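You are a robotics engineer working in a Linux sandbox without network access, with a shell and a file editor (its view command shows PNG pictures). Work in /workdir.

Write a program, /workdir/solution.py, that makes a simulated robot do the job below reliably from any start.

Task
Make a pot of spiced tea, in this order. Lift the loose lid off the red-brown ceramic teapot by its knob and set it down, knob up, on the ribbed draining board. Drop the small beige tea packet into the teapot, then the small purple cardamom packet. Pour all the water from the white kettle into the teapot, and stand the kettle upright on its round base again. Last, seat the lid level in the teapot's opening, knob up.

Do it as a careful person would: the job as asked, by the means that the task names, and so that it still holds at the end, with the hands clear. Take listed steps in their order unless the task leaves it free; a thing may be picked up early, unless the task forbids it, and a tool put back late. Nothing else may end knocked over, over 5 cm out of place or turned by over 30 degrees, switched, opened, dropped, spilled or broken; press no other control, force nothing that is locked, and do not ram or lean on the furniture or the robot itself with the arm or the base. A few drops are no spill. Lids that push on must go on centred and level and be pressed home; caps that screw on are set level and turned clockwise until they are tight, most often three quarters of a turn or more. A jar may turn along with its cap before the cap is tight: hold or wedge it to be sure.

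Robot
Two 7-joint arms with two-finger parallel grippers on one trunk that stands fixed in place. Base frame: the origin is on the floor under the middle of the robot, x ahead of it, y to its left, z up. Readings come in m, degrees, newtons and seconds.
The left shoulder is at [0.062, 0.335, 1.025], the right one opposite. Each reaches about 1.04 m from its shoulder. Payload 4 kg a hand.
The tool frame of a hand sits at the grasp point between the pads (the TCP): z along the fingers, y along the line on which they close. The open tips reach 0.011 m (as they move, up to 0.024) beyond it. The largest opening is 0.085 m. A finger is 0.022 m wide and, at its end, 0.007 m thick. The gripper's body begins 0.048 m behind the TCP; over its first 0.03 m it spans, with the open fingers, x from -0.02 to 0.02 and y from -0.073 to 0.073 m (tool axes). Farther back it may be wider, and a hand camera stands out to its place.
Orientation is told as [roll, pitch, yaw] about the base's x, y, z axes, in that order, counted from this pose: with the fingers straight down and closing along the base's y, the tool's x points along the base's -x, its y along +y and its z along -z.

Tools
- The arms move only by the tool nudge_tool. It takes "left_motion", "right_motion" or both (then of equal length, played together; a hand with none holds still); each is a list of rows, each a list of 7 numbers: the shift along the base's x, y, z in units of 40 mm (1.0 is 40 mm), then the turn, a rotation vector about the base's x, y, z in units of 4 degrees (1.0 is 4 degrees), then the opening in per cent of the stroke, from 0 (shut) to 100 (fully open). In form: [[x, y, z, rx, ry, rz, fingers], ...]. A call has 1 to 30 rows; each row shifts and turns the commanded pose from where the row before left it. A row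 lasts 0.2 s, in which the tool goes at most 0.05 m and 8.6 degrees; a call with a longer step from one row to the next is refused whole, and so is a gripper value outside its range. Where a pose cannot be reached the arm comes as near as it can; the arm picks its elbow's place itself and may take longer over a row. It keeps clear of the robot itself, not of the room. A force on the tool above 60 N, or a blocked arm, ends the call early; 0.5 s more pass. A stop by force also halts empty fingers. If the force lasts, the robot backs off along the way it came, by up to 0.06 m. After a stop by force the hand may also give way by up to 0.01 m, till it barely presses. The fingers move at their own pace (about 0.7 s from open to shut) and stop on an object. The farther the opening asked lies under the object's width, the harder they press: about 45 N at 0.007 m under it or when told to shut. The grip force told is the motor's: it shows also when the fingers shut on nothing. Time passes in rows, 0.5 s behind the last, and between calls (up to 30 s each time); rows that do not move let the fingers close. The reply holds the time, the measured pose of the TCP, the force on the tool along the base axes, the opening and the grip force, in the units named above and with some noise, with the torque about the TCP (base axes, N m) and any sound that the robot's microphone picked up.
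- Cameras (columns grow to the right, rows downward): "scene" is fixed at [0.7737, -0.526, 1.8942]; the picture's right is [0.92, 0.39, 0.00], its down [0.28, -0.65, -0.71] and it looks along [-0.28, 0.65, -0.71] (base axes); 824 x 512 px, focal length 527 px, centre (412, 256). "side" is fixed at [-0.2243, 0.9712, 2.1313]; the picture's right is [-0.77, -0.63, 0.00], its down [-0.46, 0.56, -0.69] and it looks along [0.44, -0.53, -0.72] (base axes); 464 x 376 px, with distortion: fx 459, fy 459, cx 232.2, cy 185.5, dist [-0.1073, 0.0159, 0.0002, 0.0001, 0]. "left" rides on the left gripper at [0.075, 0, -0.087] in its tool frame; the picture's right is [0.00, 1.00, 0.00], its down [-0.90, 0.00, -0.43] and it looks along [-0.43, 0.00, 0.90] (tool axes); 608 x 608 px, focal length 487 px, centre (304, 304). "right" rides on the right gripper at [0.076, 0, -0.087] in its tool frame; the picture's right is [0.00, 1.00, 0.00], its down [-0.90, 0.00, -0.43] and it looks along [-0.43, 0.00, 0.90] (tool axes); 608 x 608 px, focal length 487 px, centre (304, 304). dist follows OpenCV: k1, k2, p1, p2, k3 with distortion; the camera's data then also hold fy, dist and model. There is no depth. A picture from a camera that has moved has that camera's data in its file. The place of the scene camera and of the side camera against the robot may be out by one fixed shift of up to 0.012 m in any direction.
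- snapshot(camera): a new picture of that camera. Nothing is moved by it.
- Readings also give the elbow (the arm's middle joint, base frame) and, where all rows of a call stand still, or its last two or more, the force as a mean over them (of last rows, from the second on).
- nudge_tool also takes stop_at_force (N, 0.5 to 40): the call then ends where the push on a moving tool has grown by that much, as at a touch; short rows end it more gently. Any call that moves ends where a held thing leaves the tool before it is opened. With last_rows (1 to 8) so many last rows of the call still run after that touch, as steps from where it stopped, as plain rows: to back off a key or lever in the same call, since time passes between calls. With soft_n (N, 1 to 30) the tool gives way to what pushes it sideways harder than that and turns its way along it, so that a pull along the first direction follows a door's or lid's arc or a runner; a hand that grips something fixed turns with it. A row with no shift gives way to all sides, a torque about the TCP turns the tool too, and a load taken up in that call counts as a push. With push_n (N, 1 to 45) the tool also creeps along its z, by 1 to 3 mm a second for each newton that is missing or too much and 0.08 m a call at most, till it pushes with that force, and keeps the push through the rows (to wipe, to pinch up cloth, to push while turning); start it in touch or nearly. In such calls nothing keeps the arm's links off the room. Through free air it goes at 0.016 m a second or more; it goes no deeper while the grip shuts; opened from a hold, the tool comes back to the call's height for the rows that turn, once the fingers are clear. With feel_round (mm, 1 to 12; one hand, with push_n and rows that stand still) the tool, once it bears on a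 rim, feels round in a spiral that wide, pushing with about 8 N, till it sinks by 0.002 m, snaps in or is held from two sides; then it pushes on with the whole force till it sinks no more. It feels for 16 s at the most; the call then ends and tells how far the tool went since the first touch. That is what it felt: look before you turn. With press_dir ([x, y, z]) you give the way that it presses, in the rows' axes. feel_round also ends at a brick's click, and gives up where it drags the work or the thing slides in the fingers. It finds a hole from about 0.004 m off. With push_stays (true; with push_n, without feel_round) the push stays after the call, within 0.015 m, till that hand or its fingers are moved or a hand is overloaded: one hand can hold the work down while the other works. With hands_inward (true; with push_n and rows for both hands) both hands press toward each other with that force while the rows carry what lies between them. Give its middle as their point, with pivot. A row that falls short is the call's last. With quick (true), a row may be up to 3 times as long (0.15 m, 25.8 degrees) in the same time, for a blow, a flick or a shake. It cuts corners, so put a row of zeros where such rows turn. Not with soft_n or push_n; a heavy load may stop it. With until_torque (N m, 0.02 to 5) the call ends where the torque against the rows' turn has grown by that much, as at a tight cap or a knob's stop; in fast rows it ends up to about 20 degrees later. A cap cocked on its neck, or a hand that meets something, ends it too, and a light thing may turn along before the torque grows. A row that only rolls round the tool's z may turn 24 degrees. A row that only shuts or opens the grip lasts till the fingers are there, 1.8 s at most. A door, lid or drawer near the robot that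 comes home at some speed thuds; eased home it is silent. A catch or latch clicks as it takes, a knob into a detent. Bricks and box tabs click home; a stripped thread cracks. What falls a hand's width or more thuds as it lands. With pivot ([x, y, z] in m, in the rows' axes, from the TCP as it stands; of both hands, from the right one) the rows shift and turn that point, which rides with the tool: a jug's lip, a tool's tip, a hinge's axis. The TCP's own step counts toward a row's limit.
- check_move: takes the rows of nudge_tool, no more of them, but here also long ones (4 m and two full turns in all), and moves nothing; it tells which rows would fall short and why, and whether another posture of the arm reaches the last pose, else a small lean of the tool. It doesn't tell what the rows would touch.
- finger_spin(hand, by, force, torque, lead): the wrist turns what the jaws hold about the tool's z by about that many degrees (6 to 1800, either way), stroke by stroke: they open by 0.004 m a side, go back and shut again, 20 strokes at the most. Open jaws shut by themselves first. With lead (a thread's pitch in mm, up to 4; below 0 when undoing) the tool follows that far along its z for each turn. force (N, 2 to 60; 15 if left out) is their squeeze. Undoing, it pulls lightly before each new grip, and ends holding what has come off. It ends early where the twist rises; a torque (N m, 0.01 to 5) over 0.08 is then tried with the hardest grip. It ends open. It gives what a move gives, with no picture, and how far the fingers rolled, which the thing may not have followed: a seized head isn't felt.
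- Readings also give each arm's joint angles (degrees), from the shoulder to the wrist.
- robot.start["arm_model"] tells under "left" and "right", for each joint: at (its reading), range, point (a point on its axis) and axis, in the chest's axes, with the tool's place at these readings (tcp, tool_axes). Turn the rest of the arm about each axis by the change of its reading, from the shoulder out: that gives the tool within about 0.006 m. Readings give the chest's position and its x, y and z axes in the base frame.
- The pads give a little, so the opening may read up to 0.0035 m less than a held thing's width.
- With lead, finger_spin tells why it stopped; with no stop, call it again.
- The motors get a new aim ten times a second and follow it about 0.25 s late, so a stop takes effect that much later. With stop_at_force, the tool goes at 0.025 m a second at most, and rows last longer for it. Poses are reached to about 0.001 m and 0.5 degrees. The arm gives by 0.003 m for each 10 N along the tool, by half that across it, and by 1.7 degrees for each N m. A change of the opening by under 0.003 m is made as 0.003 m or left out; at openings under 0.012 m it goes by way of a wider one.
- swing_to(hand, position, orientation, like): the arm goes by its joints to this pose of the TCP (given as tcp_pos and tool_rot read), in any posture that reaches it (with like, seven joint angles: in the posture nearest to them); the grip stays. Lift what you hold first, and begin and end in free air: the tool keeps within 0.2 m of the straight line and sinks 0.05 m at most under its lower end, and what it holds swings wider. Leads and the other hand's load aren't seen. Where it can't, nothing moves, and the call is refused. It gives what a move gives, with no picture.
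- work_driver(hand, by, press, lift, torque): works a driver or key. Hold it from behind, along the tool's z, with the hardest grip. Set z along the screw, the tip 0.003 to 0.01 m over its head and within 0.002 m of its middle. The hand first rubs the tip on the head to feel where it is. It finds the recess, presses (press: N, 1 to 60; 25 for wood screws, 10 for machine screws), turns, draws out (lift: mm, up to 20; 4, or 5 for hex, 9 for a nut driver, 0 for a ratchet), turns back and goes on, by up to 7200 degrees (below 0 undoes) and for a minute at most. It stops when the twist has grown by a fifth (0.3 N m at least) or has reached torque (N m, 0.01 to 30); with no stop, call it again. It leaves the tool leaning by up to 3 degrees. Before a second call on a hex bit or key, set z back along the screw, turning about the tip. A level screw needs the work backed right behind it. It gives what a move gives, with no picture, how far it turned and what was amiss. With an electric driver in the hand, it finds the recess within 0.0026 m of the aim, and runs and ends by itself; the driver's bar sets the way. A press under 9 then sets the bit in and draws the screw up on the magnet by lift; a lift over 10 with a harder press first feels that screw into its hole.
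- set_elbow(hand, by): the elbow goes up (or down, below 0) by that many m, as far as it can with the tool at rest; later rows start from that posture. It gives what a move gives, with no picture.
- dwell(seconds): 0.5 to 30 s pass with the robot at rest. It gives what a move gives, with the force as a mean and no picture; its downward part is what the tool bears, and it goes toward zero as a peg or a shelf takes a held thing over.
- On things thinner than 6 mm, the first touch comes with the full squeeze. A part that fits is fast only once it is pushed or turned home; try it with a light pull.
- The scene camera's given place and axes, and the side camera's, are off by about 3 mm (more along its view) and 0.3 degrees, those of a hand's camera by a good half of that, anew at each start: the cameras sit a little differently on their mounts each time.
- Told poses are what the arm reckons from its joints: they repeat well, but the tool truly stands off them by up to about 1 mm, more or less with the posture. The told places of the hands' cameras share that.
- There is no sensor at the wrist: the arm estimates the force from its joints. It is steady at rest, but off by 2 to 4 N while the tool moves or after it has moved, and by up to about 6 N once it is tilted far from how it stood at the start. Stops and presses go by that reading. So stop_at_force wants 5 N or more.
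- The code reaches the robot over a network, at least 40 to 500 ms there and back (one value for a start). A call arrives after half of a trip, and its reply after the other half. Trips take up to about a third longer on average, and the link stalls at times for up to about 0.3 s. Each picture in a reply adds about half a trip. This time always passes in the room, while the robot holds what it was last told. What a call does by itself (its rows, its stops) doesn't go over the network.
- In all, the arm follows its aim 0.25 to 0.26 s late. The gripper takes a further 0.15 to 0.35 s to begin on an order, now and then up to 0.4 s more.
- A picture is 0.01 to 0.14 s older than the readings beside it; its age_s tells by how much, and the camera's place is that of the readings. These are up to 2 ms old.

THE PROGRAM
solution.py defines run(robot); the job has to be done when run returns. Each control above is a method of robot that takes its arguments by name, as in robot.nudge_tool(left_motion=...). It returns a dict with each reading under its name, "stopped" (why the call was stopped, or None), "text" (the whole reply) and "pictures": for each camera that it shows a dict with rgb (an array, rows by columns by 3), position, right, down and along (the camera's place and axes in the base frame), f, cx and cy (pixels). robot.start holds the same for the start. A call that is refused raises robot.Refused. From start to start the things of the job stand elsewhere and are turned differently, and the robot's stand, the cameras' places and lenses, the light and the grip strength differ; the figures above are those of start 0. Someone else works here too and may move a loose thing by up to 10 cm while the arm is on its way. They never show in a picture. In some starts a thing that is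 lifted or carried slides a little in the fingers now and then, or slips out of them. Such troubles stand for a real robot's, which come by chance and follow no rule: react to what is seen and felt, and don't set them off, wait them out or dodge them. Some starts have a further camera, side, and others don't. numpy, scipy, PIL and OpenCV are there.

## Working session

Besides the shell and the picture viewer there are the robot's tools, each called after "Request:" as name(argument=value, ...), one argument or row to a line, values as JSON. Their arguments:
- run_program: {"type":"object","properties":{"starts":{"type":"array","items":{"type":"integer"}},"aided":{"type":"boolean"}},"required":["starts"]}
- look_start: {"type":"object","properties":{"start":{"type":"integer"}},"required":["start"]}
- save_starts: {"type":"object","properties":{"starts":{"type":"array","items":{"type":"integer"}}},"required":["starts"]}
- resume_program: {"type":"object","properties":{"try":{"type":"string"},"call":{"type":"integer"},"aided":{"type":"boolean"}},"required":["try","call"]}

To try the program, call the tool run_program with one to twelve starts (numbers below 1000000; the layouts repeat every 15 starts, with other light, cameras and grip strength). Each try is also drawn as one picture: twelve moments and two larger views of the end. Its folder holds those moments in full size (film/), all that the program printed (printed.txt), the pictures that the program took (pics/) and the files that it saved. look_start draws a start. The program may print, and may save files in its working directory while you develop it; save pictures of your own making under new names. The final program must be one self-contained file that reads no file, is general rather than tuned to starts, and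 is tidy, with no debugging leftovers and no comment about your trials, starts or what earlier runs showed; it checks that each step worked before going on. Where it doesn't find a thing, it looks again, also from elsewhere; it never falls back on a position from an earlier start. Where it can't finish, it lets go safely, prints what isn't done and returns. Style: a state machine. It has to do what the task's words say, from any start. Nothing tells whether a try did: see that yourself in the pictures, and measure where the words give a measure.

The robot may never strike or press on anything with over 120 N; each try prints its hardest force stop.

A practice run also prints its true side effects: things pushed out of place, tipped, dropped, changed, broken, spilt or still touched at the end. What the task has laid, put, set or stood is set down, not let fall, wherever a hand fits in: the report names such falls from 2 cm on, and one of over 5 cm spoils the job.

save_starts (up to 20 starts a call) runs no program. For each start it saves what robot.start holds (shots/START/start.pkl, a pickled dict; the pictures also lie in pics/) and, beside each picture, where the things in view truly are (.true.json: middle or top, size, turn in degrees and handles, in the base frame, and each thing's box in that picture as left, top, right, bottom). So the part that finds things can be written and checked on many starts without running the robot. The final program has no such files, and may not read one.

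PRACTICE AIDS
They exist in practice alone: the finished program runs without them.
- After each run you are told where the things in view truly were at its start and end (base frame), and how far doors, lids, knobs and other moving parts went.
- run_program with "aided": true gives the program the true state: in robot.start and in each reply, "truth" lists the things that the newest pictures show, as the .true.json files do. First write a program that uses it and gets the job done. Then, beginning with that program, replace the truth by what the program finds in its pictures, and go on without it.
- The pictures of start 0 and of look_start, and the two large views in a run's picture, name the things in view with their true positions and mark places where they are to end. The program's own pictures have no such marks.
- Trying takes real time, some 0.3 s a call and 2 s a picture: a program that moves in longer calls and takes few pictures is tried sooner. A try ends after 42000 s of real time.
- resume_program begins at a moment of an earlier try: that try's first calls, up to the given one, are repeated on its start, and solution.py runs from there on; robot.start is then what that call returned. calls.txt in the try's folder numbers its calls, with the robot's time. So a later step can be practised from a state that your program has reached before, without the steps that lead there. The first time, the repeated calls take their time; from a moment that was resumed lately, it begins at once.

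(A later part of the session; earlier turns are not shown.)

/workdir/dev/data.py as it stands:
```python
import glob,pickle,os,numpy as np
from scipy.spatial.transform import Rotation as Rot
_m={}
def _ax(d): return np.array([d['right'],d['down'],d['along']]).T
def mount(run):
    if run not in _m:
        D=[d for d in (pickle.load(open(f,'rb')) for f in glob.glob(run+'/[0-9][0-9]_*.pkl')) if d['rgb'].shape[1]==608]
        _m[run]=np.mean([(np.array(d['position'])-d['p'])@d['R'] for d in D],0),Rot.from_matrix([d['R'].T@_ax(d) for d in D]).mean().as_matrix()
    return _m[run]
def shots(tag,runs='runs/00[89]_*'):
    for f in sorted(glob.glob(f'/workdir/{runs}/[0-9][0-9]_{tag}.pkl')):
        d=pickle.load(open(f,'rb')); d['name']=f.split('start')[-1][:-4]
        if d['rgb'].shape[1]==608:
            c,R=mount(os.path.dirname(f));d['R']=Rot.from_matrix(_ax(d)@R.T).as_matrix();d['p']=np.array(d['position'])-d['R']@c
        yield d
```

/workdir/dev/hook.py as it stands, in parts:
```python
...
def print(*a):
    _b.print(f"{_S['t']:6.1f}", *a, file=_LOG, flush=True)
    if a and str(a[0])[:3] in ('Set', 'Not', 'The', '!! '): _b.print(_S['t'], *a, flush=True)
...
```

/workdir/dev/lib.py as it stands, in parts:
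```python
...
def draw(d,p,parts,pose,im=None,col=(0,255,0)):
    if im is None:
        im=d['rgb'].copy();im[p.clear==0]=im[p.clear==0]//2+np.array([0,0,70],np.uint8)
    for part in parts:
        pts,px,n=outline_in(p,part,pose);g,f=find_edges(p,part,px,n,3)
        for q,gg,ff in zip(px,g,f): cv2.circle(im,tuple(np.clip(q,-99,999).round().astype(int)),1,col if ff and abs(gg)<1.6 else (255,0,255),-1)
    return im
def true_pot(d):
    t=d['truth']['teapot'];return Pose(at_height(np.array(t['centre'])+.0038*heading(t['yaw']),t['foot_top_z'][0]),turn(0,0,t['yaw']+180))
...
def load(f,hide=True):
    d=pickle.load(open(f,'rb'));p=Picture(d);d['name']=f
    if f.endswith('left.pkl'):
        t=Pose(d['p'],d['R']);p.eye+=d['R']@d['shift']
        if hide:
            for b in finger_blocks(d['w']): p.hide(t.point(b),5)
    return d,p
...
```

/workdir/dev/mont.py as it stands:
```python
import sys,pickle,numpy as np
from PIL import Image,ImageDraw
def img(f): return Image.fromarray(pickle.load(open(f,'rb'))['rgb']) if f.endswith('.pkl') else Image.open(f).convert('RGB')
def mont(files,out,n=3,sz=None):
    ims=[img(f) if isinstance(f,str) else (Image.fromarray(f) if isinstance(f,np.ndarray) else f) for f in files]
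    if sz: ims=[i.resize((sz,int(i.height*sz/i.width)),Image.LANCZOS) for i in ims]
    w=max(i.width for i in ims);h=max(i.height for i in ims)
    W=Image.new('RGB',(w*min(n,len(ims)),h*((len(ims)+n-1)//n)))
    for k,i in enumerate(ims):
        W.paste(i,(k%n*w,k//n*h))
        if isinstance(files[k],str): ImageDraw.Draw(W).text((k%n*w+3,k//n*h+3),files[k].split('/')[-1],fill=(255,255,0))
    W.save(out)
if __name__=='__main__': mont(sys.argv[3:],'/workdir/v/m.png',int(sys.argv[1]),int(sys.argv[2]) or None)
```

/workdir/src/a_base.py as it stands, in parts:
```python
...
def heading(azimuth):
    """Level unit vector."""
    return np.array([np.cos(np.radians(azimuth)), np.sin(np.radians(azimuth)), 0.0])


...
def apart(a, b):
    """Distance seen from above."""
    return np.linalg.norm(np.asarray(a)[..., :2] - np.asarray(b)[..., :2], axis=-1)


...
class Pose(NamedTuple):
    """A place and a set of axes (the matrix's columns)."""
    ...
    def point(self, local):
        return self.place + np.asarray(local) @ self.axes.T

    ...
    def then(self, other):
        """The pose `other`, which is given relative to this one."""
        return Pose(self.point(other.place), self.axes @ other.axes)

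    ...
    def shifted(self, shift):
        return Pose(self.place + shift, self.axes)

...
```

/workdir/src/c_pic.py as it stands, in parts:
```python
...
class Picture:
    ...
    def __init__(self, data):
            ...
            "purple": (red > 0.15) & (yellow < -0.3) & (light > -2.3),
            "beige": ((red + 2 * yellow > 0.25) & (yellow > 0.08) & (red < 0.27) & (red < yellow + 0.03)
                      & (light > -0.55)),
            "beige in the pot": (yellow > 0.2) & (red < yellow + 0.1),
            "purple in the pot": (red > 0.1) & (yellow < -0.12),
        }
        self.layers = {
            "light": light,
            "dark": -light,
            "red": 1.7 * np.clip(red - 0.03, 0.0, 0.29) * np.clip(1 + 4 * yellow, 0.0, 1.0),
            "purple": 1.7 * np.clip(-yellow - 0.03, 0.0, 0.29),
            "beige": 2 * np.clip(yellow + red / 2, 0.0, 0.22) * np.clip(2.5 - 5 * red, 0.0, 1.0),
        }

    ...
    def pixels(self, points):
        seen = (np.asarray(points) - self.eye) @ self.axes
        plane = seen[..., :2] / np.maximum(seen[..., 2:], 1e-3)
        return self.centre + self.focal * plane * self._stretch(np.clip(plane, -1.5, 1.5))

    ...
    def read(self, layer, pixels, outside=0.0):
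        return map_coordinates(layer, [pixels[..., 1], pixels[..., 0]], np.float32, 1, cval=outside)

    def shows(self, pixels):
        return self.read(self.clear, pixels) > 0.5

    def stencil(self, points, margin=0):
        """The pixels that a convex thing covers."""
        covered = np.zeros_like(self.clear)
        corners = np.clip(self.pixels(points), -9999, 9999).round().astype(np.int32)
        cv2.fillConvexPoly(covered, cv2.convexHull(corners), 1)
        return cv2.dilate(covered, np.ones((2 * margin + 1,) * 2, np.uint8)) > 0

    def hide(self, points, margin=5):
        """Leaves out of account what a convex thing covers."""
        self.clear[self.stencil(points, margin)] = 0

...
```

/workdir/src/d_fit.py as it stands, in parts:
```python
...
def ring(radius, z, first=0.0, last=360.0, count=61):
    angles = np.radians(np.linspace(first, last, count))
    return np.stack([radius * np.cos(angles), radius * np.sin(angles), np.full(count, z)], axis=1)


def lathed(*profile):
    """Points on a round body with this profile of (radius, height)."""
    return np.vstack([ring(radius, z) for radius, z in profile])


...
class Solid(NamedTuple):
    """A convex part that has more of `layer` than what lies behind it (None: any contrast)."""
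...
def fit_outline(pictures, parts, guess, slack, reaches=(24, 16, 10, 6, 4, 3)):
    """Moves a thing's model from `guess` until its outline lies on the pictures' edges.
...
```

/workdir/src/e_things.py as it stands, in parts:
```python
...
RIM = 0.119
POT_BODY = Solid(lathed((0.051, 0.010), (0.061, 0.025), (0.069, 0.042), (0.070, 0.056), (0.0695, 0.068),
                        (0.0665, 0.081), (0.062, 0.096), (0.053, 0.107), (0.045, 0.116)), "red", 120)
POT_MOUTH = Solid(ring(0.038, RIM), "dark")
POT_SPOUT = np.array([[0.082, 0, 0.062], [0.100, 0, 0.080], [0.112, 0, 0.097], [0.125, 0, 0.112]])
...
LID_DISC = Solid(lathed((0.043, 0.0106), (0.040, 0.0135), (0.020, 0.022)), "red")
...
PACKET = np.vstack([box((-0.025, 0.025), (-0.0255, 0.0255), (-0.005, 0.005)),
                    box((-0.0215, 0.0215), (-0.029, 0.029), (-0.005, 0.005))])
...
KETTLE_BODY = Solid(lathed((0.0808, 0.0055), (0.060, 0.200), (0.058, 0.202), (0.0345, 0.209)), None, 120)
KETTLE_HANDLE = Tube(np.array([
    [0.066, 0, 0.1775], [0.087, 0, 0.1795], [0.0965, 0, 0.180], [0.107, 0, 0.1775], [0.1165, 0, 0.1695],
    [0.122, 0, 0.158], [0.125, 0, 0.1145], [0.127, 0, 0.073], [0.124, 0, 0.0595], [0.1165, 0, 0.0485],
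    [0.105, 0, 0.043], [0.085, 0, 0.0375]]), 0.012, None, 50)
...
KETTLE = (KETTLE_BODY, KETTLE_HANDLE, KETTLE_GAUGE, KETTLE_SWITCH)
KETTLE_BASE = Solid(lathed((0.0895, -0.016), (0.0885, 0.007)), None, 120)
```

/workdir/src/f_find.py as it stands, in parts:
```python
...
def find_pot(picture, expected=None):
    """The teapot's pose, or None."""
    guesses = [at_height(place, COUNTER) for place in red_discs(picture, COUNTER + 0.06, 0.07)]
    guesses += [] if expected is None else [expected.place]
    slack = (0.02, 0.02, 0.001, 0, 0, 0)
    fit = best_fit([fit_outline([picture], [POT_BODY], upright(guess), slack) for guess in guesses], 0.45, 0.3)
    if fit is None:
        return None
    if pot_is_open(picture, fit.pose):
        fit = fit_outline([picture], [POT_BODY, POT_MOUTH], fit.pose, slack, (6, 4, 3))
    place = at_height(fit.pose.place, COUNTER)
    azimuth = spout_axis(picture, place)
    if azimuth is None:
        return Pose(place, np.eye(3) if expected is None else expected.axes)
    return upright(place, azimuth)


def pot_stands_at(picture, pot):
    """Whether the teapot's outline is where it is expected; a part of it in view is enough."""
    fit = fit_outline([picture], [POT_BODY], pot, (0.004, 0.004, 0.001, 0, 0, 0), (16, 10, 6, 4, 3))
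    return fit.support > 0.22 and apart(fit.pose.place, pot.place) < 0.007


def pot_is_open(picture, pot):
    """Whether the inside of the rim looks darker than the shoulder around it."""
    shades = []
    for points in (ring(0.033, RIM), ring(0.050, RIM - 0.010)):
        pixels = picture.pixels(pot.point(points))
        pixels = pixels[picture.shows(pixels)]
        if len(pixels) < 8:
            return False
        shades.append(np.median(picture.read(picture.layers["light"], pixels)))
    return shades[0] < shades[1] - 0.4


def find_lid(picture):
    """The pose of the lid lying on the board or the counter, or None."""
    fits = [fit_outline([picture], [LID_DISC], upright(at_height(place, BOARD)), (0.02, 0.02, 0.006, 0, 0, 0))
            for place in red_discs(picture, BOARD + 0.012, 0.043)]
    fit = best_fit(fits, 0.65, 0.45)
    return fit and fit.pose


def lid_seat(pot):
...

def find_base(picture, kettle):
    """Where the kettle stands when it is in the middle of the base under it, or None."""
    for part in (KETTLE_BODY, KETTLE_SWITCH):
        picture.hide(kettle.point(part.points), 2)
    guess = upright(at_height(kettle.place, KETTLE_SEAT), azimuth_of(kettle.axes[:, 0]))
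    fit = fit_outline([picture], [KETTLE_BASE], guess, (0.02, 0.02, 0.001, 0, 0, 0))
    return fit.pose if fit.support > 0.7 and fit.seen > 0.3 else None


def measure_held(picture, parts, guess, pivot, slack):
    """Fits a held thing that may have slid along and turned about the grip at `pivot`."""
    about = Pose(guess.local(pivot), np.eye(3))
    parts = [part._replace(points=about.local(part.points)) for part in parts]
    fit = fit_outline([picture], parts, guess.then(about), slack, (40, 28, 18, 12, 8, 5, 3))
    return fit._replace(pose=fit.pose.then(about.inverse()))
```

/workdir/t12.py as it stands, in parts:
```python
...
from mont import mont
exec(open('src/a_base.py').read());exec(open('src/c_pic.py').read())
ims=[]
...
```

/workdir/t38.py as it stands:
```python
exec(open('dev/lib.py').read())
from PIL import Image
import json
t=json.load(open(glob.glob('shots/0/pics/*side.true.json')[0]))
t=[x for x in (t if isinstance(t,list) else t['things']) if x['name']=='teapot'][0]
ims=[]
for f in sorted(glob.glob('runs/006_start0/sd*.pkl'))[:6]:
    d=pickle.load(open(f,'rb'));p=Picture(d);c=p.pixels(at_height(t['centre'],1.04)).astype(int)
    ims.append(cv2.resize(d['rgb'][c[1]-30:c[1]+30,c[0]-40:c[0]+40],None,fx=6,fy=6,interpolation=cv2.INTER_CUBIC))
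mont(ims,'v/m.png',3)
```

```bash
cd /workdir && python3 - <<'E'
import glob,pickle,json
for r in sorted(glob.glob('runs/016_*'))[:12]:
    S=set()
    for f in sorted(glob.glob(r+'/*.pkl'))[::4]:
        d=pickle.load(open(f,'rb'));t=d['truth'].get('kettle base')
        if t: S.add((tuple(t['centre']),t['yaw'],t['tilt']))
    print(r,S)
print(json.dumps(d['truth'],indent=0)[:100]); 
for k,t in d['truth'].items(): print(k,{a:b for a,b in t.items() if a not in('name','box')})
E
cat runs/016_start40/printed.txt | tail -5
```

```text
runs/016_start22 {((0.774, 0.601, 0.921), -60.0, 0)}
runs/016_start23 {((0.774, 0.651, 0.921), -60.0, 0)}
runs/016_start31 {((0.774, 0.701, 0.921), -60.0, 0)}
runs/016_start34 {((0.724, 0.701, 0.921), -60.0, 0)}
runs/016_start35 {((0.724, 0.651, 0.921), -60.0, 0)}
runs/016_start37 {((0.774, 0.601, 0.921), -60.0, 0)}
runs/016_start38 {((0.774, 0.651, 0.921), -60.0, 0)}
runs/016_start39 {((0.724, 0.651, 0.921), -60.0, 0)}
runs/016_start40 {((0.724, 0.651, 0.921), -60.0, 0)}
runs/016_start41 {((0.774, 0.651, 0.921), -60.0, 0)}
runs/016_start42 {((0.774, 0.651, 0.921), -60.0, 0)}
runs/016_start43 {((0.674, 0.651, 0.921), -60.0, 0)}
{
"teapot lid": {
"name": "teapot lid",
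"centre": [
0.307,
0.427,
1.124
],
"size": [
0.086,
0.086,
0
teapot lid {'centre': [0.307, 0.427, 1.124], 'size': [0.086, 0.086, 0.04], 'yaw': -100.0, 'tilt': 0, 'foot_top_z': [1.103, 1.144], 'handles': [[0.307, 0.427, 1.139]]}
assam packet {'centre': [0.359, 0.418, 0.944], 'size': [0.05, 0.058, 0.014], 'yaw': -114.0, 'tilt': 13, 'foot_top_z': [0.931, 0.957]}
teapot {'centre': [0.35, 0.43, 0.969], 'size': [0.253, 0.14, 0.119], 'yaw': -96.0, 'tilt': 0, 'foot_top_z': [0.91, 1.029], 'handles': [[0.338, 0.309, 0.978]]}
cardamom packet {'centre': [0.354, 0.406, 0.955], 'size': [0.05, 0.058, 0.014], 'yaw': -134.0, 'tilt': 13, 'foot_top_z': [0.941, 0.97]}
kettle {'centre': [0.694, 0.623, 1.024], 'size': [0.219, 0.156, 0.196], 'yaw': -58.0, 'tilt': 0, 'foot_top_z': [0.926, 1.122], 'handles': [[0.743, 0.544, 1.039]]}
tap spout {'centre': [0.636, -0.211, 1.179], 'handles': [[0.619, -0.208, 1.255]], 'moves': 'turns', 'axis': [0.0, 0.0, 1.0], 'pivot': [0.713, -0.22, 0.996], 'now': 0.0, 'shut_open': [0.0, 72.0]}
cold tap {'centre': [0.713, -0.285, 0.966], 'handles': [[0.713, -0.291, 1.025]], 'moves': 'turns', 'axis': [0.0, -1.0, 0.0], 'pivot': [0.713, -0.271, 0.96], 'now': 0.0, 'shut_open': [0.0, 80.0]}
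hot tap {'centre': [0.713, -0.155, 0.966], 'handles': [[0.713, -0.149, 1.025]], 'moves': 'turns', 'axis': [0.0, -1.0, 0.0], 'pivot': [0.713, -0.169, 0.96], 'now': 0.0, 'shut_open': [0.0, 80.0]}
sink plug {'centre': [0.68, -0.11, 0.933], 'size': [0.06, 0.06, 0.03], 'yaw': 0.0, 'tilt': 0, 'foot_top_z': [0.918, 0.948]}
toaster plug {'centre': [0.821, 0.221, 1.2], 'size': [0.046, 0.044, 0.022], 'yaw': -90.0, 'tilt': 90, 'foot_top_z': [1.178, 1.222]}
gas hob front left knob {'centre': [0.234, 0.665, 0.93], 'handles': [[0.234, 0.665, 0.933]], 'moves': 'turns', 'axis': [0.0, 0.0, -1.0], 'pivot': [0.234, 0.665, 0.916], 'now': 0.0, 'shut_open': [0.0, 160.0]}
kettle switch {'centre': [0.624, 0.552, 0.948], 'handles': [[0.621, 0.548, 0.952]], 'moves': 'turns', 'axis': [0.88, -0.48, 0.0], 'pivot': [0.643, 0.587, 0.948], 'now': 0.0, 'shut_open': [0.0, 14.0]}
toaster lever {'centre': [0.705, 0.339, 1.032], 'handles': [[0.705, 0.292, 1.057]], 'moves': 'slides', 'axis': [0.0, 0.0, -1.0], 'now': -0.0, 'shut_open': [0.0, 0.068]}
kettle lid {'centre': [0.679, 0.647, 1.125], 'handles': [[0.67, 0.661, 1.148]], 'moves': 'turns', 'axis': [0.85, 0.52, 0.0], 'pivot': [0.709, 0.598, 1.125], 'now': -0.0, 'shut_open': [0.0, 82.0]}
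toaster {'centre': [0.705, 0.367, 0.995], 'size': [0.245, 0.12, 0.17], 'yaw': 0.0, 'tilt': 0, 'foot_top_z': [0.91, 1.081]}
gas hob back left knob {'centre': [0.297, 0.764, 0.93], 'handles': [[0.297, 0.764, 0.933]], 'moves': 'turns', 'axis': [0.0, 0.0, -1.0], 'pivot': [0.297, 0.764, 0.916], 'now': 0.0, 'shut_open': [0.0, 160.0]}
corner cupboard drawer {'centre': [0.417, 0.205, 0.796], 'handles': [[0.197, 0.2, 0.812]], 'moves': 'slides', 'axis': [-1.0, 0.0, 0.0], 'now': 0.0, 'shut_open': [0.0, 0.39]}
toaster cord {'centre': [0.808, 0.22, 1.014], 'corners': [[0.755, 0.277, 0.922], [0.755, 0.277, 0.922], [0.819, 0.202, 0.997], [0.821, 0.221, 1.168]], 'top_z': 1.168}
toaster browning dial {'centre': [0.735, 0.302, 0.944], 'handles': [[0.735, 0.301, 0.944]], 'moves': 'turns', 'axis': [0.0, 1.0, 0.0], 'pivot': [0.735, 0.308, 0.944], 'now': 100.0, 'shut_open': [0.0, 250.0]}
drainer socket second switch {'centre': [0.832, 0.221, 1.241], 'handles': [[0.828, 0.221, 1.239]], 'moves': 'turns', 'axis': [0.0, -1.0, 0.0], 'pivot': [0.833, 0.221, 1.241], 'now': 20.0, 'shut_open': [0.0, 20.0]}
ribbed flask {'centre': [0.885, -0.1, 1.025], 'size': [0.089, 0.089, 0.195], 'yaw': 0.0, 'tilt': 0, 'foot_top_z': [0.928, 1.123]}
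salt pot {'centre': [0.502, 0.787, 0.945], 'size': [0.064, 0.064, 0.07], 'yaw': -33.0, 'tilt': 0, 'foot_top_z': [0.91, 0.98]}
kettle plug {'centre': [0.821, 0.289, 1.2], 'size': [0.046, 0.044, 0.022], 'yaw': -90.0, 'tilt': 90, 'foot_top_z': [1.178, 1.222]}
kettle cord {'centre': [0.802, 0.386, 0.971], 'corners': [[0.764, 0.622, 0.921], [0.758, 0.625, 0.917], [0.805, 0.27, 0.97], [0.807, 0.27, 1.006]], 'top_z': 1.168}
corner socket third switch {'centre': [0.832, 0.462, 1.241], 'handles': [[0.828, 0.462, 1.239]], 'moves': 'turns', 'axis': [0.0, -1.0, 0.0], 'pivot': [0.833, 0.462, 1.241], 'now': 20.0, 'shut_open': [0.0, 20.0]}
corner socket second switch {'centre': [0.832, 0.53, 1.241], 'handles': [[0.828, 0.53, 1.239]], 'moves': 'turns', 'axis': [0.0, -1.0, 0.0], 'pivot': [0.833, 0.53, 1.241], 'now': 20.0, 'shut_open': [0.0, 20.0]}
corner socket first switch {'centre': [0.832, 0.598, 1.241], 'handles': [[0.828, 0.598, 1.239]], 'moves': 'turns', 'axis': [0.0, -1.0, 0.0], 'pivot': [0.833, 0.598, 1.241], 'now': 20.0, 'shut_open': [0.0, 20.0]}
drainer socket first switch {'centre': [0.832, 0.289, 1.241], 'handles': [[0.828, 0.289, 1.239]], 'moves': 'turns', 'axis': [0.0, -1.0, 0.0], 'pivot': [0.833, 0.289, 1.241], 'now': 20.0, 'shut_open': [0.0, 20.0]}
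kettle base {'centre': [0.674, 0.651, 0.921], 'size': [0.179, 0.179, 0.023], 'yaw': -60.0, 'tilt': 0, 'foot_top_z': [0.91, 0.933]}
sugar caddy lid {'centre': [0.692, 0.796, 1.04], 'size': [0.094, 0.094, 0.03], 'yaw': -33.0, 'tilt': 0, 'foot_top_z': [1.025, 1.055]}
sugar caddy {'centre': [0.692, 0.796, 0.967], 'size': [0.092, 0.092, 0.115], 'yaw': -33.0, 'tilt': 0, 'foot_top_z': [0.91, 1.025]}
oven temperature dial {'centre': [0.091, 0.576, 0.812], 'handles': [[0.09, 0.574, 0.812]], 'moves': 'turns', 'axis': [0.54, 0.84, 0.0], 'pivot': [0.097, 0.586, 0.812], 'now': 0.0, 'shut_open': [0.0, 260.0]}
326.6 !! moved purple [0.45, 0.458, 0.939] -98.0 -> [0.462, 0.448, 0.955] -111.0 tilt 11 in check_water
373.5 The tea is made.
```

```bash
cd /workdir && cat e4.py; cat runs/007_start0/printed.txt | cut -c1-200 | tail -20; cat runs/006_start0/printed.txt | cut -c1-200 | tail -20; tail -5 runs/007_start0/calls.txt | cut -c1-200
```

```text
def run(robot):
    m=M(robot);A=Arm(load(0));r=M(robot,'right')
    G=np.array([.123,0,.135]);O=np.array([.674,.651,.926]);g=gR(30)
    R=Rk(120,0)@g;p=O+Rk(120,0)@G
    q,e=A.ik(p-R[:,2]*.10,R,[-30,35,-40,100,100,35,-90]);print(q,e)
    m.go((.42,.35,1.25),rpy2R((0,-20,90)),op=60)
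    swing(m,p-R[:,2]*.10,R,q)
    m.go(p+R[:,2]*.004,R,v=.02,tag='in')
    m.grip(0,3)
    def K(o,Rr,**kw): m.go(o+Rr@(G+g[:,2]*.004),Rr@g,**kw)
    K(O+[0,0,.04],Rk(120,0),v=.01,tag='lift');m.snap('left','h0')
    K(O+[-.1,-.08,.14],Rk(120,0),v=.02,tag='out')
    psi=80;d=np.array([np.cos(np.radians(psi)),np.sin(np.radians(psi)),0]);tp=np.array([.396,.494,1.029])
    def at(th,h,b): R=Rk(psi,th); return tp+[0,0,h]-b*d-R@LIP,R
    for th,h,b in ((15,.23,.04),(30,.17,.03),(45,.115,.02),(55,.08,.015),(60,.068,.015)):
        K(*at(th,h,b),v=.02,w=3,tag=f'th{th}')
    print(T(m,'kettle'))
    pp,RR=lookpose((.15,.12,1.12),(.396,.47,1.05),-1)
    r.last=m.last;r.go((.25,-.2,1.2),rpy2R((0,0,0)));r.go(pp,RR,tag='obs');r.snap('right','o60');m.snap('side','sd60');m.snap('scene','sc60');m.snap('left','h60')
 t 101.2 p [0.3794, 0.3642, 1.2313] [81.5, 14.7, -131.2] F [1.7, -3.7, -11.5] T [0.09, -0.11, 0.1] w 0.0224 44.7 q [45.0, -54.0, 58.3, 127.2, -34.0, 37.3, 5.4] stop None [] []
th85 t 106.9 p [0.3882, 0.412, 1.2306] [88.9, 1.6, -130.1] F [0.9, -2.6, -10.7] T [0.53, -0.28, 0.05] w 0.0224 45.0 q [50.3, -60.0, 69.2, 124.5, -36.3, 40.1, 3.0] stop None [] []
     ([0.38, 0.382, 1.136], 84) [0.3764 0.3826 1.1367]
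th95 t 111.2 p [0.3955, 0.4479, 1.2366] [94.0, -7.0, -130.2] F [3.3, -4.3, -9.5] T [0.26, -0.44, -0.12] w 0.0228 44.3 q [53.1, -63.3, 74.7, 121.2, -38.2, 42.7, -0.1] stop None [] []
     ([0.382, 0.406, 1.148], 93) [0.3797 0.4013 1.149 ]
th108 t 116.5 p [0.4023, 0.494, 1.2415] [100.8, -18.1, -131.4] F [1.5, -3.3, -7.8] T [0.49, -0.27, -0.02] w 0.0228 45.2 q [55.3, -67.5, 80.2, 117.7, -41.3, 45.1, -4.7] stop None [] []
     ([0.386, 0.434, 1.164], 106) [0.3846 0.4294 1.1653]
th70 t 123.7 p [0.3806, 0.3646, 1.2297] [81.8, 14.0, -131.4] F [1.3, -3.2, -9.3] T [-0.12, -0.19, 0.09] w 0.0228 43.8 q [45.7, -54.3, 59.1, 127.3, -34.3, 37.2, 5.6] stop None [] []
th90 t 144.2 p [0.3856, 0.4184, 1.2588] [91.5, -2.4, -130.0] F [2.6, -4.0, -11.5] T [0.25, -0.52, -0.08] w 0.0228 44.5 q [49.5, -59.3, 67.9, 122.1, -39.3, 42.2, -0.9] stop None [] []
     [3.4, -3.7, -11.2] [0.26, -0.53, -0.15] []
     ([0.371, 0.381, 1.167], 88) [0.3767 0.3847 1.163 ]
th93 t 149.1 p [0.3884, 0.4293, 1.2625] [93.0, -5.2, -130.2] F [1.7, -3.5, -10.0] T [0.24, -0.46, 0.03] w 0.0228 44.6 q [50.4, -60.0, 69.5, 121.0, -40.1, 42.9, -2.2] stop None [] []
     [1.7, -3.5, -9.6] [0.24, -0.44, 0.03] []
th96 t 153.7 p [0.3898, 0.4395, 1.2667] [94.7, -7.8, -130.1] F [3.0, -3.9, -8.7] T [0.26, -0.27, 0.05] w 0.0228 44.0 q [50.9, -60.8, 70.7, 120.3, -41.1, 43.3, -3.2] stop None [] []
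     [2.9, -3.9, -8.4] [0.25, -0.25, 0.04] []
     ([0.374, 0.392, 1.18], 95) [0.3788 0.3964 1.1754]
th99 t 158.6 p [0.3923, 0.4507, 1.2703] [96.3, -10.4, -130.5] F [3.3, -2.7, -9.5] T [0.26, -0.56, -0.18] w 0.0228 44.2 q [51.9, -61.7, 72.2, 119.1, -41.7, 44.1, -4.4] stop None [] []
     [2.7, -2.7, -9.7] [0.19, -0.52, -0.21] []
th102 t 163.2 p [0.394, 0.4622, 1.2719] [97.5, -13.2, -130.8] F [1.1, -1.5, -9.9] T [0.29, -0.48, -0.13] w 0.0228 44.8 q [52.4, -62.2, 73.7, 118.0, -42.3, 45.1, -5.9] stop None [] []
     [1.2, -1.7, -9.6] [0.28, -0.46, -0.12] []
     ([0.376, 0.406, 1.19], 101) [0.381  0.4091 1.1866]
th105 t 168.1 p [0.3955, 0.4721, 1.2748] [99.3, -15.3, -131.4] F [1.8, -3.2, -9.7] T [0.45, -0.67, -0.09] w 0.0228 44.2 q [53.1, -63.2, 74.8, 117.1, -43.0, 45.6, -6.8] stop None [] []
     [1.5, -3.0, -9.8] [0.45, -0.66, -0.1] []
th108 t 172.7 p [0.3981, 0.4834, 1.2751] [100.8, -18.2, -131.9] F [0.5, -4.2, -9.9] T [0.19, -0.31, 0.35] w 0.0228 44.5 q [53.9, -63.9, 76.3, 116.3, -43.7, 46.2, -8.2] stop None [] []
     [0.4, -4.0, -9.9] [0.19, -0.31, 0.36] []
     ([0.378, 0.42, 1.2], 106) [0.3834 0.4225 1.1963]
th111 t 177.7 p [0.3995, 0.4949, 1.2768] [102.5, -20.4, -132.1] F [1.1, -3.5, -9.5] T [0.3, -0.43, 0.1] w 0.0228 44.1 q [54.2, -64.8, 77.3, 115.6, -44.6, 46.3, -9.1] stop None [] []
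     [2.0, -2.6, -8.8] [0.49, -0.45, -0.02] []
69 116.5 s nudge_tool
70 116.7 s snapshot
71 120.6 s dwell
72 123.7 s nudge_tool
73 123.9 s snapshot
```

```bash
cd /workdir && sed -i "s#sorted(glob.glob('runs/006_start0/sd\*.pkl'))\[:6\]#sorted(glob.glob('runs/006_start0/sd*.pkl'))[5:]+sorted(glob.glob('runs/007_start0/sd*.pkl'))[:3]#" t38.py && python3 t38.py
```

```text
(no output)
```

View /workdir/v/m.png

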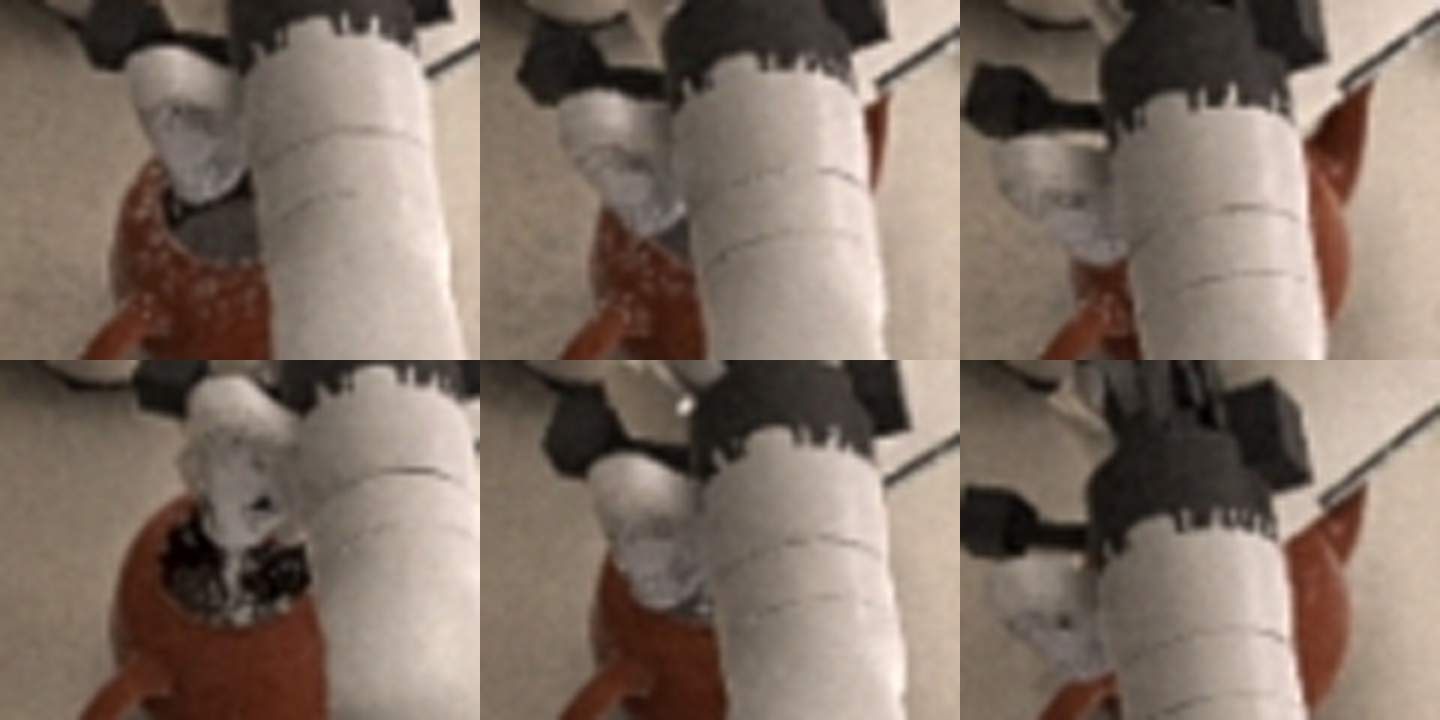

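```bash
cd /workdir && cp -r src dev/src_016 && python3 - <<'E'
import re
def sub(f,a,b,n=1):
    s=open(f).read(); assert s.count(a)>=1,(f,a); open(f,'w').write(s.replace(a,b) if n==0 else s.replace(a,b,n))
sub('src/c_pic.py','''            "dark": -light,
''','''            "dark": -light,
            "hollow": -np.log(rgb[..., 0] + 8.0),
''')
sub('src/e_things.py','POT_MOUTH = Solid(ring(0.038, RIM), "dark")','POT_MOUTH = Solid(ring(0.038, RIM), "hollow")')
sub('src/e_things.py','''KETTLE_BASE = Solid(lathed((0.0895, -0.016), (0.0885, 0.007)), None, 120)
''','''HANDLE_BAR = np.array([0.1227, 0.0, 0.142])
HANDLE_CLOSE_UP = (KETTLE_HANDLE._replace(points=KETTLE_HANDLE.points[:6], count=60),
                   KETTLE_HANDLE._replace(points=KETTLE_HANDLE.points[5:11], count=45))
''')
s=open('src/f_find.py').read()
a=s.index('def pot_stands_at');b=s.index('def find_lid(picture)')
s=s[:a]+'''def pot_stands_at(picture, pot):
    """Whether the teapot's outline is where it is expected; a part of it in view is enough."""
    fit = fit_outline([picture], [POT_BODY, POT_MOUTH], pot, (0.004, 0.004, 0.001, 0, 0, 0), (16, 10, 6, 4, 3))
    return fit.support > 0.22 and apart(fit.pose.place, pot.place) < 0.007


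def pot_gloom(picture, pot):
    """How much less red light comes from the opening than from the shoulder: none with the lid on."""
    inside = picture.stencil(pot.point(ring(0.034, RIM))) & (picture.clear > 0)
    shoulder = picture.pixels(pot.point(ring(0.050, RIM - 0.010)))
    shoulder = shoulder[picture.shows(shoulder)]
    if inside.sum() < 20 or len(shoulder) < 8:
        return 0.0
    return np.median(picture.layers["hollow"][inside]) - np.median(picture.read(picture.layers["hollow"], shoulder))


def pot_is_open(picture, pot):
    return pot_gloom(picture, pot) > 0.27


def water_in_pot(picture, pot):
    """Seen from above, water mirrors the room, while the dry inside is almost black."""
    return 0.27 < pot_gloom(picture, pot) < 1.13


'''+s[b:]
a=s.index('def find_base');b=s.index('def measure_held')
s=s[:a]+s[b:]
open('src/f_find.py','w').write(s)
E
cat > t39.py <<'E'
exec(open('dev/lib.py').read())
from collections import defaultdict
S=defaultdict(list);T=defaultdict(list)
for f in sorted(glob.glob('runs/01[456]_*/*.pkl')):
    st=f.split('/')[-1][4:-4]
    if st in('grasp_kettle_left','pour_left','stand_kettle_left','check_kettle_left','grasp_packet_left','park_lid_left','check_parked_lid_left'): continue
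    d,p=load(f)
    if 'teapot' not in d['truth'] or 'teapot' not in d.get('fresh',['teapot']): continue
    pot=true_pot(d);px=p.pixels(pot.point([0,0,RIM]))
    if (px<40).any() or (px>p.size-40).any(): continue
    if d['held'] and d['held']!='kettle':
        p.hide(Pose(d['p'],d['R']).then(Pose(*d['hold'])).point(LID_DISC.points if d['held']=='lid' else PACKET),8)
    lid=d['truth'].get('teapot lid');on=lid and apart(lid['centre'],pot.place)<.01 and lid['centre'][2]<1.045
    wet='016' in f and int(f.split('/')[-1][:3])>45 and st[:5]!='check_packet'[:5]+'x'
    if not st.endswith('left'):
        e=find_pot(p,pot)
        if e is None: continue
        pot=e
    S[st,'lid' if on else 'wet' if wet else 'dry'].append(pot_gloom(p,pot))
    if st.endswith('left'):
        e=find_pot(p,pot)
        if e is not None: T[st,'lid' if on else 'wet' if wet else 'dry'].append((e.place-pot.place)[:2]*1000)
np.set_printoptions(precision=2)
for k,v in sorted(S.items()): print(k,len(v),np.percentile(v,[0,5,50,95,100]),*(('err',np.mean(T[k],0),np.std(T[k],0),np.abs(T[k]).max(0)) if T[k] else ()))
E
python3 t39.py
```

```text
('check_packet_left', 'dry') 28 [1.34 1.36 1.46 1.57 1.59] err [-0.06  0.67] [1.19 1.06] [3.1  3.38]
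('check_packet_scene', 'dry') 28 [0.4  0.4  0.61 0.84 0.95]
('check_packet_side', 'dry') 28 [0.45 0.53 1.51 1.66 1.75]
('check_seated_lid_left', 'lid') 14 [-0.06 -0.05  0.    0.07  0.08] err [-0.71 -0.02] [0.75 0.9 ] [2.21 1.74]
('check_water_left', 'dry') 2 [1.45 1.45 1.49 1.52 1.53] err [-0.64  0.23] [0.73 0.04] [1.37 0.27]
('check_water_left', 'wet') 12 [0.54 0.56 0.64 0.75 0.75] err [0.11 0.58] [1.27 1.16] [2.97 2.91]
('check_water_scene', 'dry') 2 [0.48 0.49 0.56 0.63 0.64]
('check_water_scene', 'wet') 12 [0.36 0.39 0.59 0.72 0.73]
('check_water_side', 'dry') 2 [0.72 0.77 1.21 1.64 1.69]
('check_water_side', 'wet') 12 [0.47 0.52 0.88 1.26 1.26]
('drop_packet_left', 'dry') 108 [0.69 0.78 1.35 1.58 1.71] err [-0.24  0.01] [0.91 1.43] [3.21 2.68]
('drop_packet_scene', 'dry') 14 [0.39 0.4  0.58 0.86 0.89]
('drop_packet_side', 'dry') 14 [0.09 0.1  1.38 1.76 1.84]
('grasp_lid_left', 'dry') 22 [0. 0. 0. 0. 0.] err [-0.49  0.12] [0.57 0.72] [1.67 1.68]
('grasp_lid_left', 'lid') 44 [-0.07 -0.07 -0.    0.08  0.11] err [-0.67  0.08] [0.63 0.82] [2.1  2.04]
('pour_scene', 'dry') 47 [-0.42  0.37  0.6   0.95  1.01]
('pour_scene', 'wet') 1 [0.57 0.57 0.57 0.57 0.57]
('pour_side', 'dry') 41 [-0.11  0.09  1.53  1.74  1.77]
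('pour_side', 'wet') 1 [1.54 1.54 1.54 1.54 1.54]
('seat_lid_left', 'dry') 4 [1.27 1.29 1.49 1.66 1.67] err [-3.8  -0.07] [0.97 0.41] [5.42 0.74]
('seat_lid_left', 'lid') 16 [-0.04 -0.01  0.    0.01  0.04] err [-0.38  0.07] [0.59 0.68] [1.83 1.55]
('seat_lid_left', 'wet') 12 [0.46 0.5  0.67 0.87 0.89] err [-3.65 -0.2 ] [1.13 0.77] [5.37 1.55]
('survey_left', 'lid') 23 [-0.09 -0.08 -0.06  0.03  0.05] err [ 0.08 -0.19] [1.17 1.23] [2.73 3.38]
```

```bash
cd /workdir && sed -i 's/fit = fit_outline(\[picture\], \[POT_BODY, POT_MOUTH\], fit.pose, slack, (6, 4, 3))/fit = fit_outline([picture], [POT_BODY, POT_MOUTH], fit.pose, slack, (16, 10, 6, 4, 3))/' src/f_find.py && python3 t39.py | grep err; cat > t40.py <<'E'
exec(open('dev/lib.py').read())
ims=[]
for r in ('016_start22','016_start35','016_start39'):
  for f in (sorted(glob.glob(f'runs/{r}/*seat_lid_left.pkl'))[-2],sorted(glob.glob(f'runs/{r}/*drop_packet_left.pkl'))[0]):
    d,p=load(f);pot=true_pot(d)
    p.hide(Pose(d['p'],d['R']).then(Pose(*d['hold'])).point(LID_DISC.points if d['held']=='lid' else PACKET),8)
    im=draw(d,p,[POT_BODY,POT_MOUTH],pot);ims.append(cv2.resize(im[:320,130:480],None,fx=1.8,fy=1.8))
mont(ims[::2]+ims[1::2],'v/m.png',3)
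E
python3 t40.py
```

```text
('check_packet_left', 'dry') 28 [1.34 1.36 1.46 1.57 1.59] err [-0.06  0.67] [1.2  1.06] [3.1  3.38]
('check_seated_lid_left', 'lid') 14 [-0.06 -0.05  0.    0.07  0.08] err [-0.71 -0.02] [0.75 0.9 ] [2.21 1.74]
('check_water_left', 'dry') 2 [1.45 1.45 1.49 1.52 1.53] err [-0.64  0.23] [0.73 0.04] [1.37 0.27]
('check_water_left', 'wet') 12 [0.54 0.56 0.64 0.75 0.75] err [0.11 0.58] [1.27 1.15] [2.97 2.91]
('drop_packet_left', 'dry') 108 [0.69 0.78 1.35 1.58 1.71] err [-0.2  -0.26] [0.89 1.57] [3.21 3.06]
('grasp_lid_left', 'dry') 22 [0. 0. 0. 0. 0.] err [-0.49  0.12] [0.57 0.72] [1.67 1.68]
('grasp_lid_left', 'lid') 44 [-0.07 -0.07 -0.    0.08  0.11] err [-0.67  0.08] [0.63 0.82] [2.1  2.04]
('seat_lid_left', 'dry') 4 [1.27 1.29 1.49 1.66 1.67] err [-0.37  0.32] [0.7  0.44] [1.38 0.85]
('seat_lid_left', 'lid') 16 [-0.04 -0.01  0.    0.01  0.04] err [-0.38  0.07] [0.59 0.68] [1.83 1.55]
('seat_lid_left', 'wet') 12 [0.46 0.5  0.67 0.87 0.89] err [-0.88  0.11] [1.66 0.86] [4.79 1.93]
('survey_left', 'lid') 23 [-0.09 -0.08 -0.06  0.03  0.05] err [ 0.08 -0.19] [1.17 1.23] [2.73 3.38]
```

View /workdir/v/m.png

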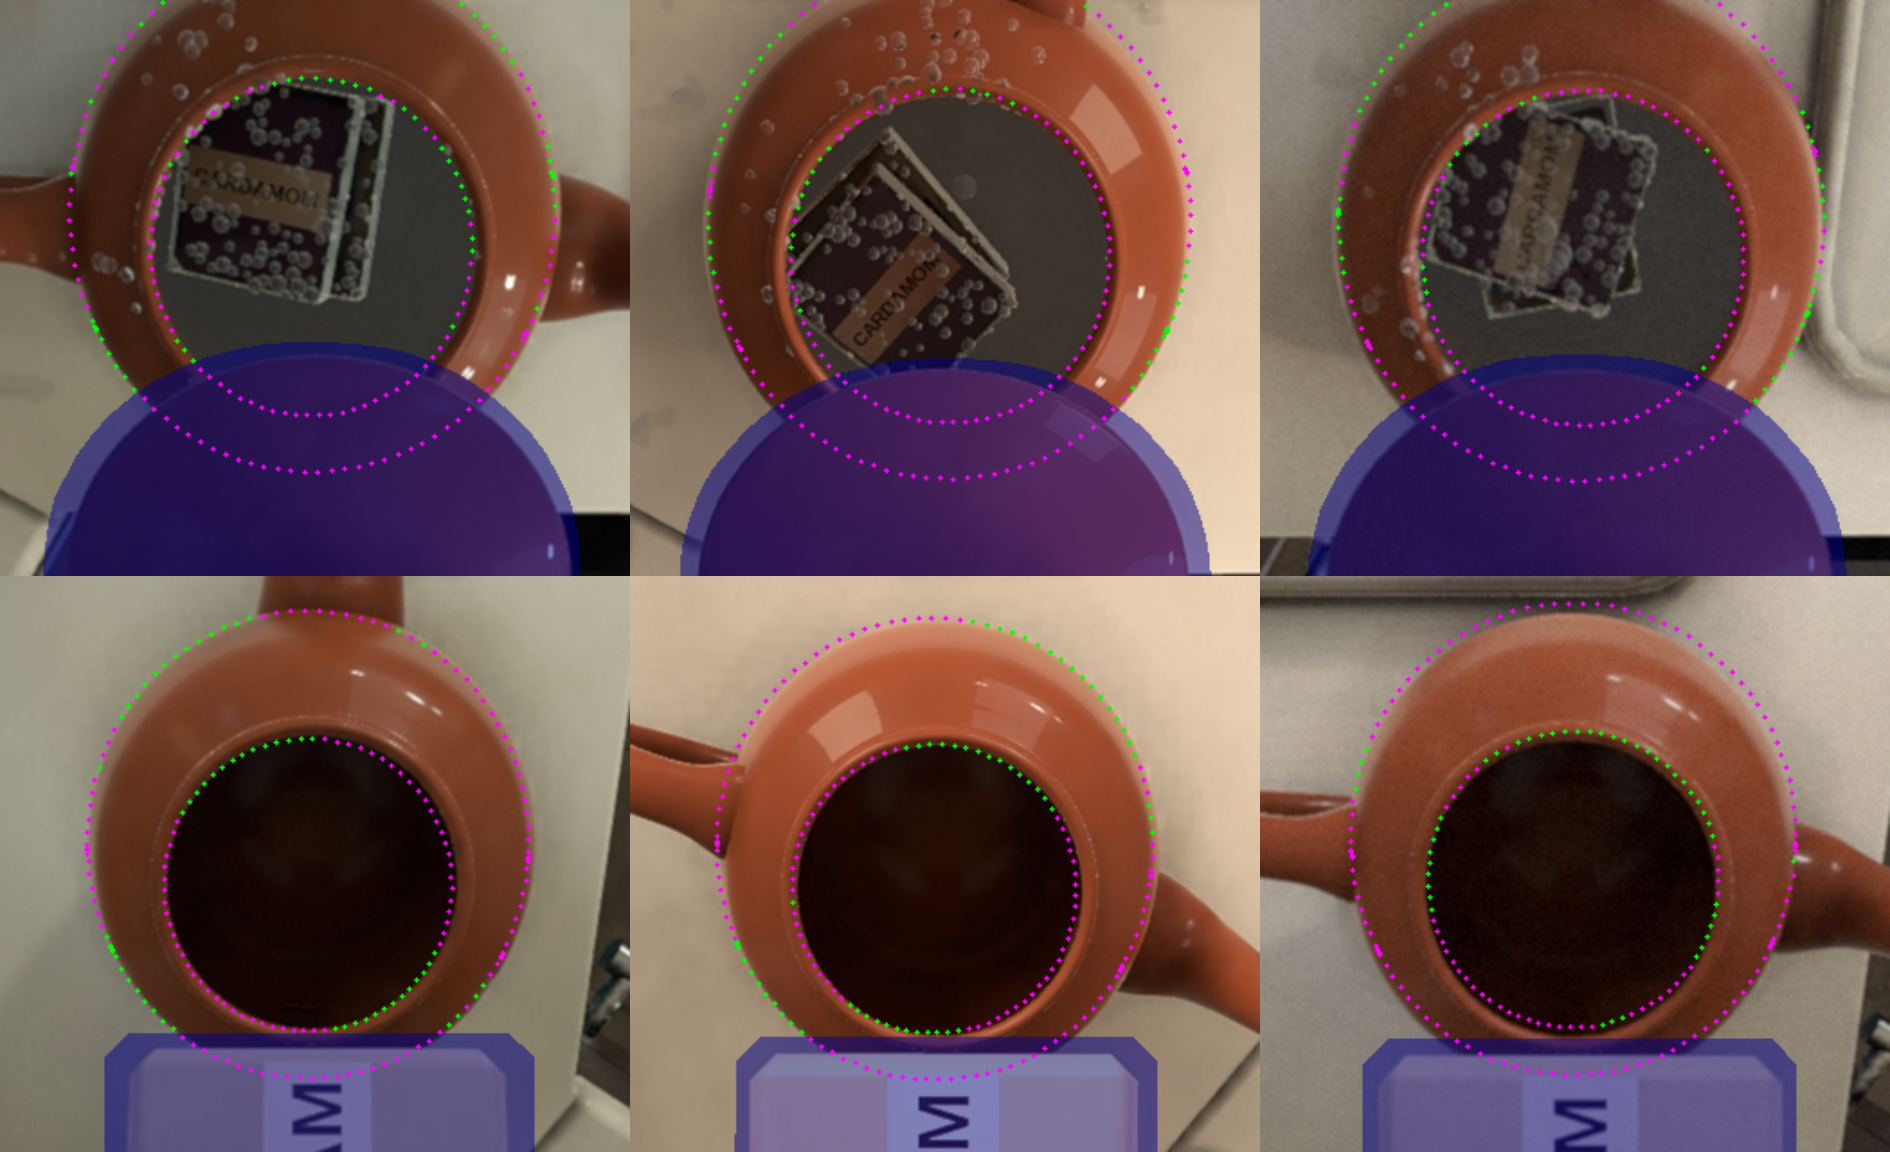

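```bash
cd /workdir && sed -i 's/^POT_MOUTH = Solid(ring(0.038, RIM), "hollow")/POT_MOUTH = Solid(ring(0.038, RIM), "hollow", 300)/' src/e_things.py && python3 t39.py | grep err; cat > t41.py <<'E'
exec(open('dev/lib.py').read())
np.set_printoptions(precision=2)
A=[];B=[];C=[];D=[];F=[]
def st(p,pot):
    f=fit_outline([p],[POT_BODY,POT_MOUTH],pot,(0.004,0.004,0.001,0,0,0),(16,10,6,4,3));return f.support,f.seen,apart(f.pose.place,pot.place)*1000
rng=np.random.default_rng(0)
for r in sorted(glob.glob('runs/01[56]_*')):
    for f in sorted(glob.glob(r+'/*drop_packet_left.pkl'))[1::2]+sorted(glob.glob(r+'/*seat_lid_left.pkl'))[-1:]:
        d,p=load(f);pot=true_pot(d);lid=d['held']=='lid'
        p.hide(Pose(d['p'],d['R']).then(Pose(*d['hold'])).point(LID_DISC.points if lid else PACKET),8)
        (C if lid else A).append(st(p,pot.shifted(.002*heading(rng.uniform(0,360)))))
        for k in range(6): (D if lid else B).append(st(p,pot.shifted(rng.uniform(.012,.08)*heading(rng.uniform(0,360)))))
    ref={}
    for f in sorted(glob.glob(r+'/*_s[ci]*e.pkl')):
        d,p=load(f);cam=f.split('_')[-1]
        if d['held']=='kettle': p.hide(Pose(d['p'],d['R']).then(Pose(*d['hold'])).point(KETTLE_BODY.points))
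        e=find_pot(p,ref.get(cam,true_pot(d)))
        if e is None: print('none',f);continue
        if 'pour' in f and cam in ref: F.append(apart(e.place,ref[cam].place)*1000)
        elif 'pour' not in f: ref[cam]=e
for n,v in zip(('packet true','packet shifted','lid true','lid shifted'),(A,B,C,D)):
    v=np.array(v);print(n,len(v),'support',np.percentile(v[:,0],[0,5,50,95,100]),'seen',np.percentile(v[:,1],[0,100]),'shift',np.percentile(v[:,2],[0,50,100]),'pass',((v[:,0]>.22)&(v[:,2]<7)).mean())
print('afar',len(F),np.percentile(F,[50,90,99,100]))
E
python3 t41.py
```

```text
('check_packet_left', 'dry') 28 [1.34 1.36 1.46 1.57 1.59] err [-0.01  0.84] [1.17 1.05] [3.16 3.52]
('check_seated_lid_left', 'lid') 14 [-0.06 -0.05  0.    0.07  0.08] err [-0.71 -0.02] [0.75 0.9 ] [2.21 1.74]
('check_water_left', 'dry') 2 [1.45 1.45 1.49 1.52 1.53] err [-0.54  0.37] [0.65 0.02] [1.19 0.38]
('check_water_left', 'wet') 12 [0.54 0.56 0.64 0.75 0.75] err [0.14 0.76] [1.24 1.42] [3.04 3.4 ]
('drop_packet_left', 'dry') 108 [0.69 0.78 1.35 1.58 1.71] err [-0.19 -0.39] [0.87 1.86] [3.19 6.22]
('grasp_lid_left', 'dry') 22 [0. 0. 0. 0. 0.] err [-0.49  0.12] [0.57 0.72] [1.67 1.68]
('grasp_lid_left', 'lid') 44 [-0.07 -0.07 -0.    0.08  0.11] err [-0.67  0.08] [0.63 0.82] [2.1  2.04]
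('seat_lid_left', 'dry') 4 [1.27 1.29 1.49 1.66 1.67] err [-0.35  0.33] [0.69 0.44] [1.35 0.85]
('seat_lid_left', 'lid') 16 [-0.04 -0.01  0.    0.01  0.04] err [-0.38  0.07] [0.59 0.68] [1.83 1.55]
('seat_lid_left', 'wet') 12 [0.46 0.5  0.67 0.87 0.89] err [-0.23  0.22] [0.7  0.84] [1.58 1.91]
('survey_left', 'lid') 23 [-0.09 -0.08 -0.06  0.03  0.05] err [ 0.08 -0.19] [1.17 1.23] [2.73 3.38]
packet true 33 support [0.66 0.68 0.72 0.77 0.8 ] seen [0.6  0.65] shift [0.53 2.72 4.49] pass 1.0
packet shifted 198 support [0.   0.01 0.11 0.24 0.4 ] seen [0.2  0.87] shift [0.   2.81 7.92] pass 0.0707070707070707
lid true 14 support [0.57 0.57 0.66 0.76 0.84] seen [0.2  0.22] shift [1.9  2.7  3.42] pass 1.0
lid shifted 84 support [0.01 0.02 0.07 0.21 0.26] seen [0.18 0.64] shift [0.28 2.71 7.98] pass 0.023809523809523808
afar 84 [0.43 1.16 4.43 4.8 ]
```

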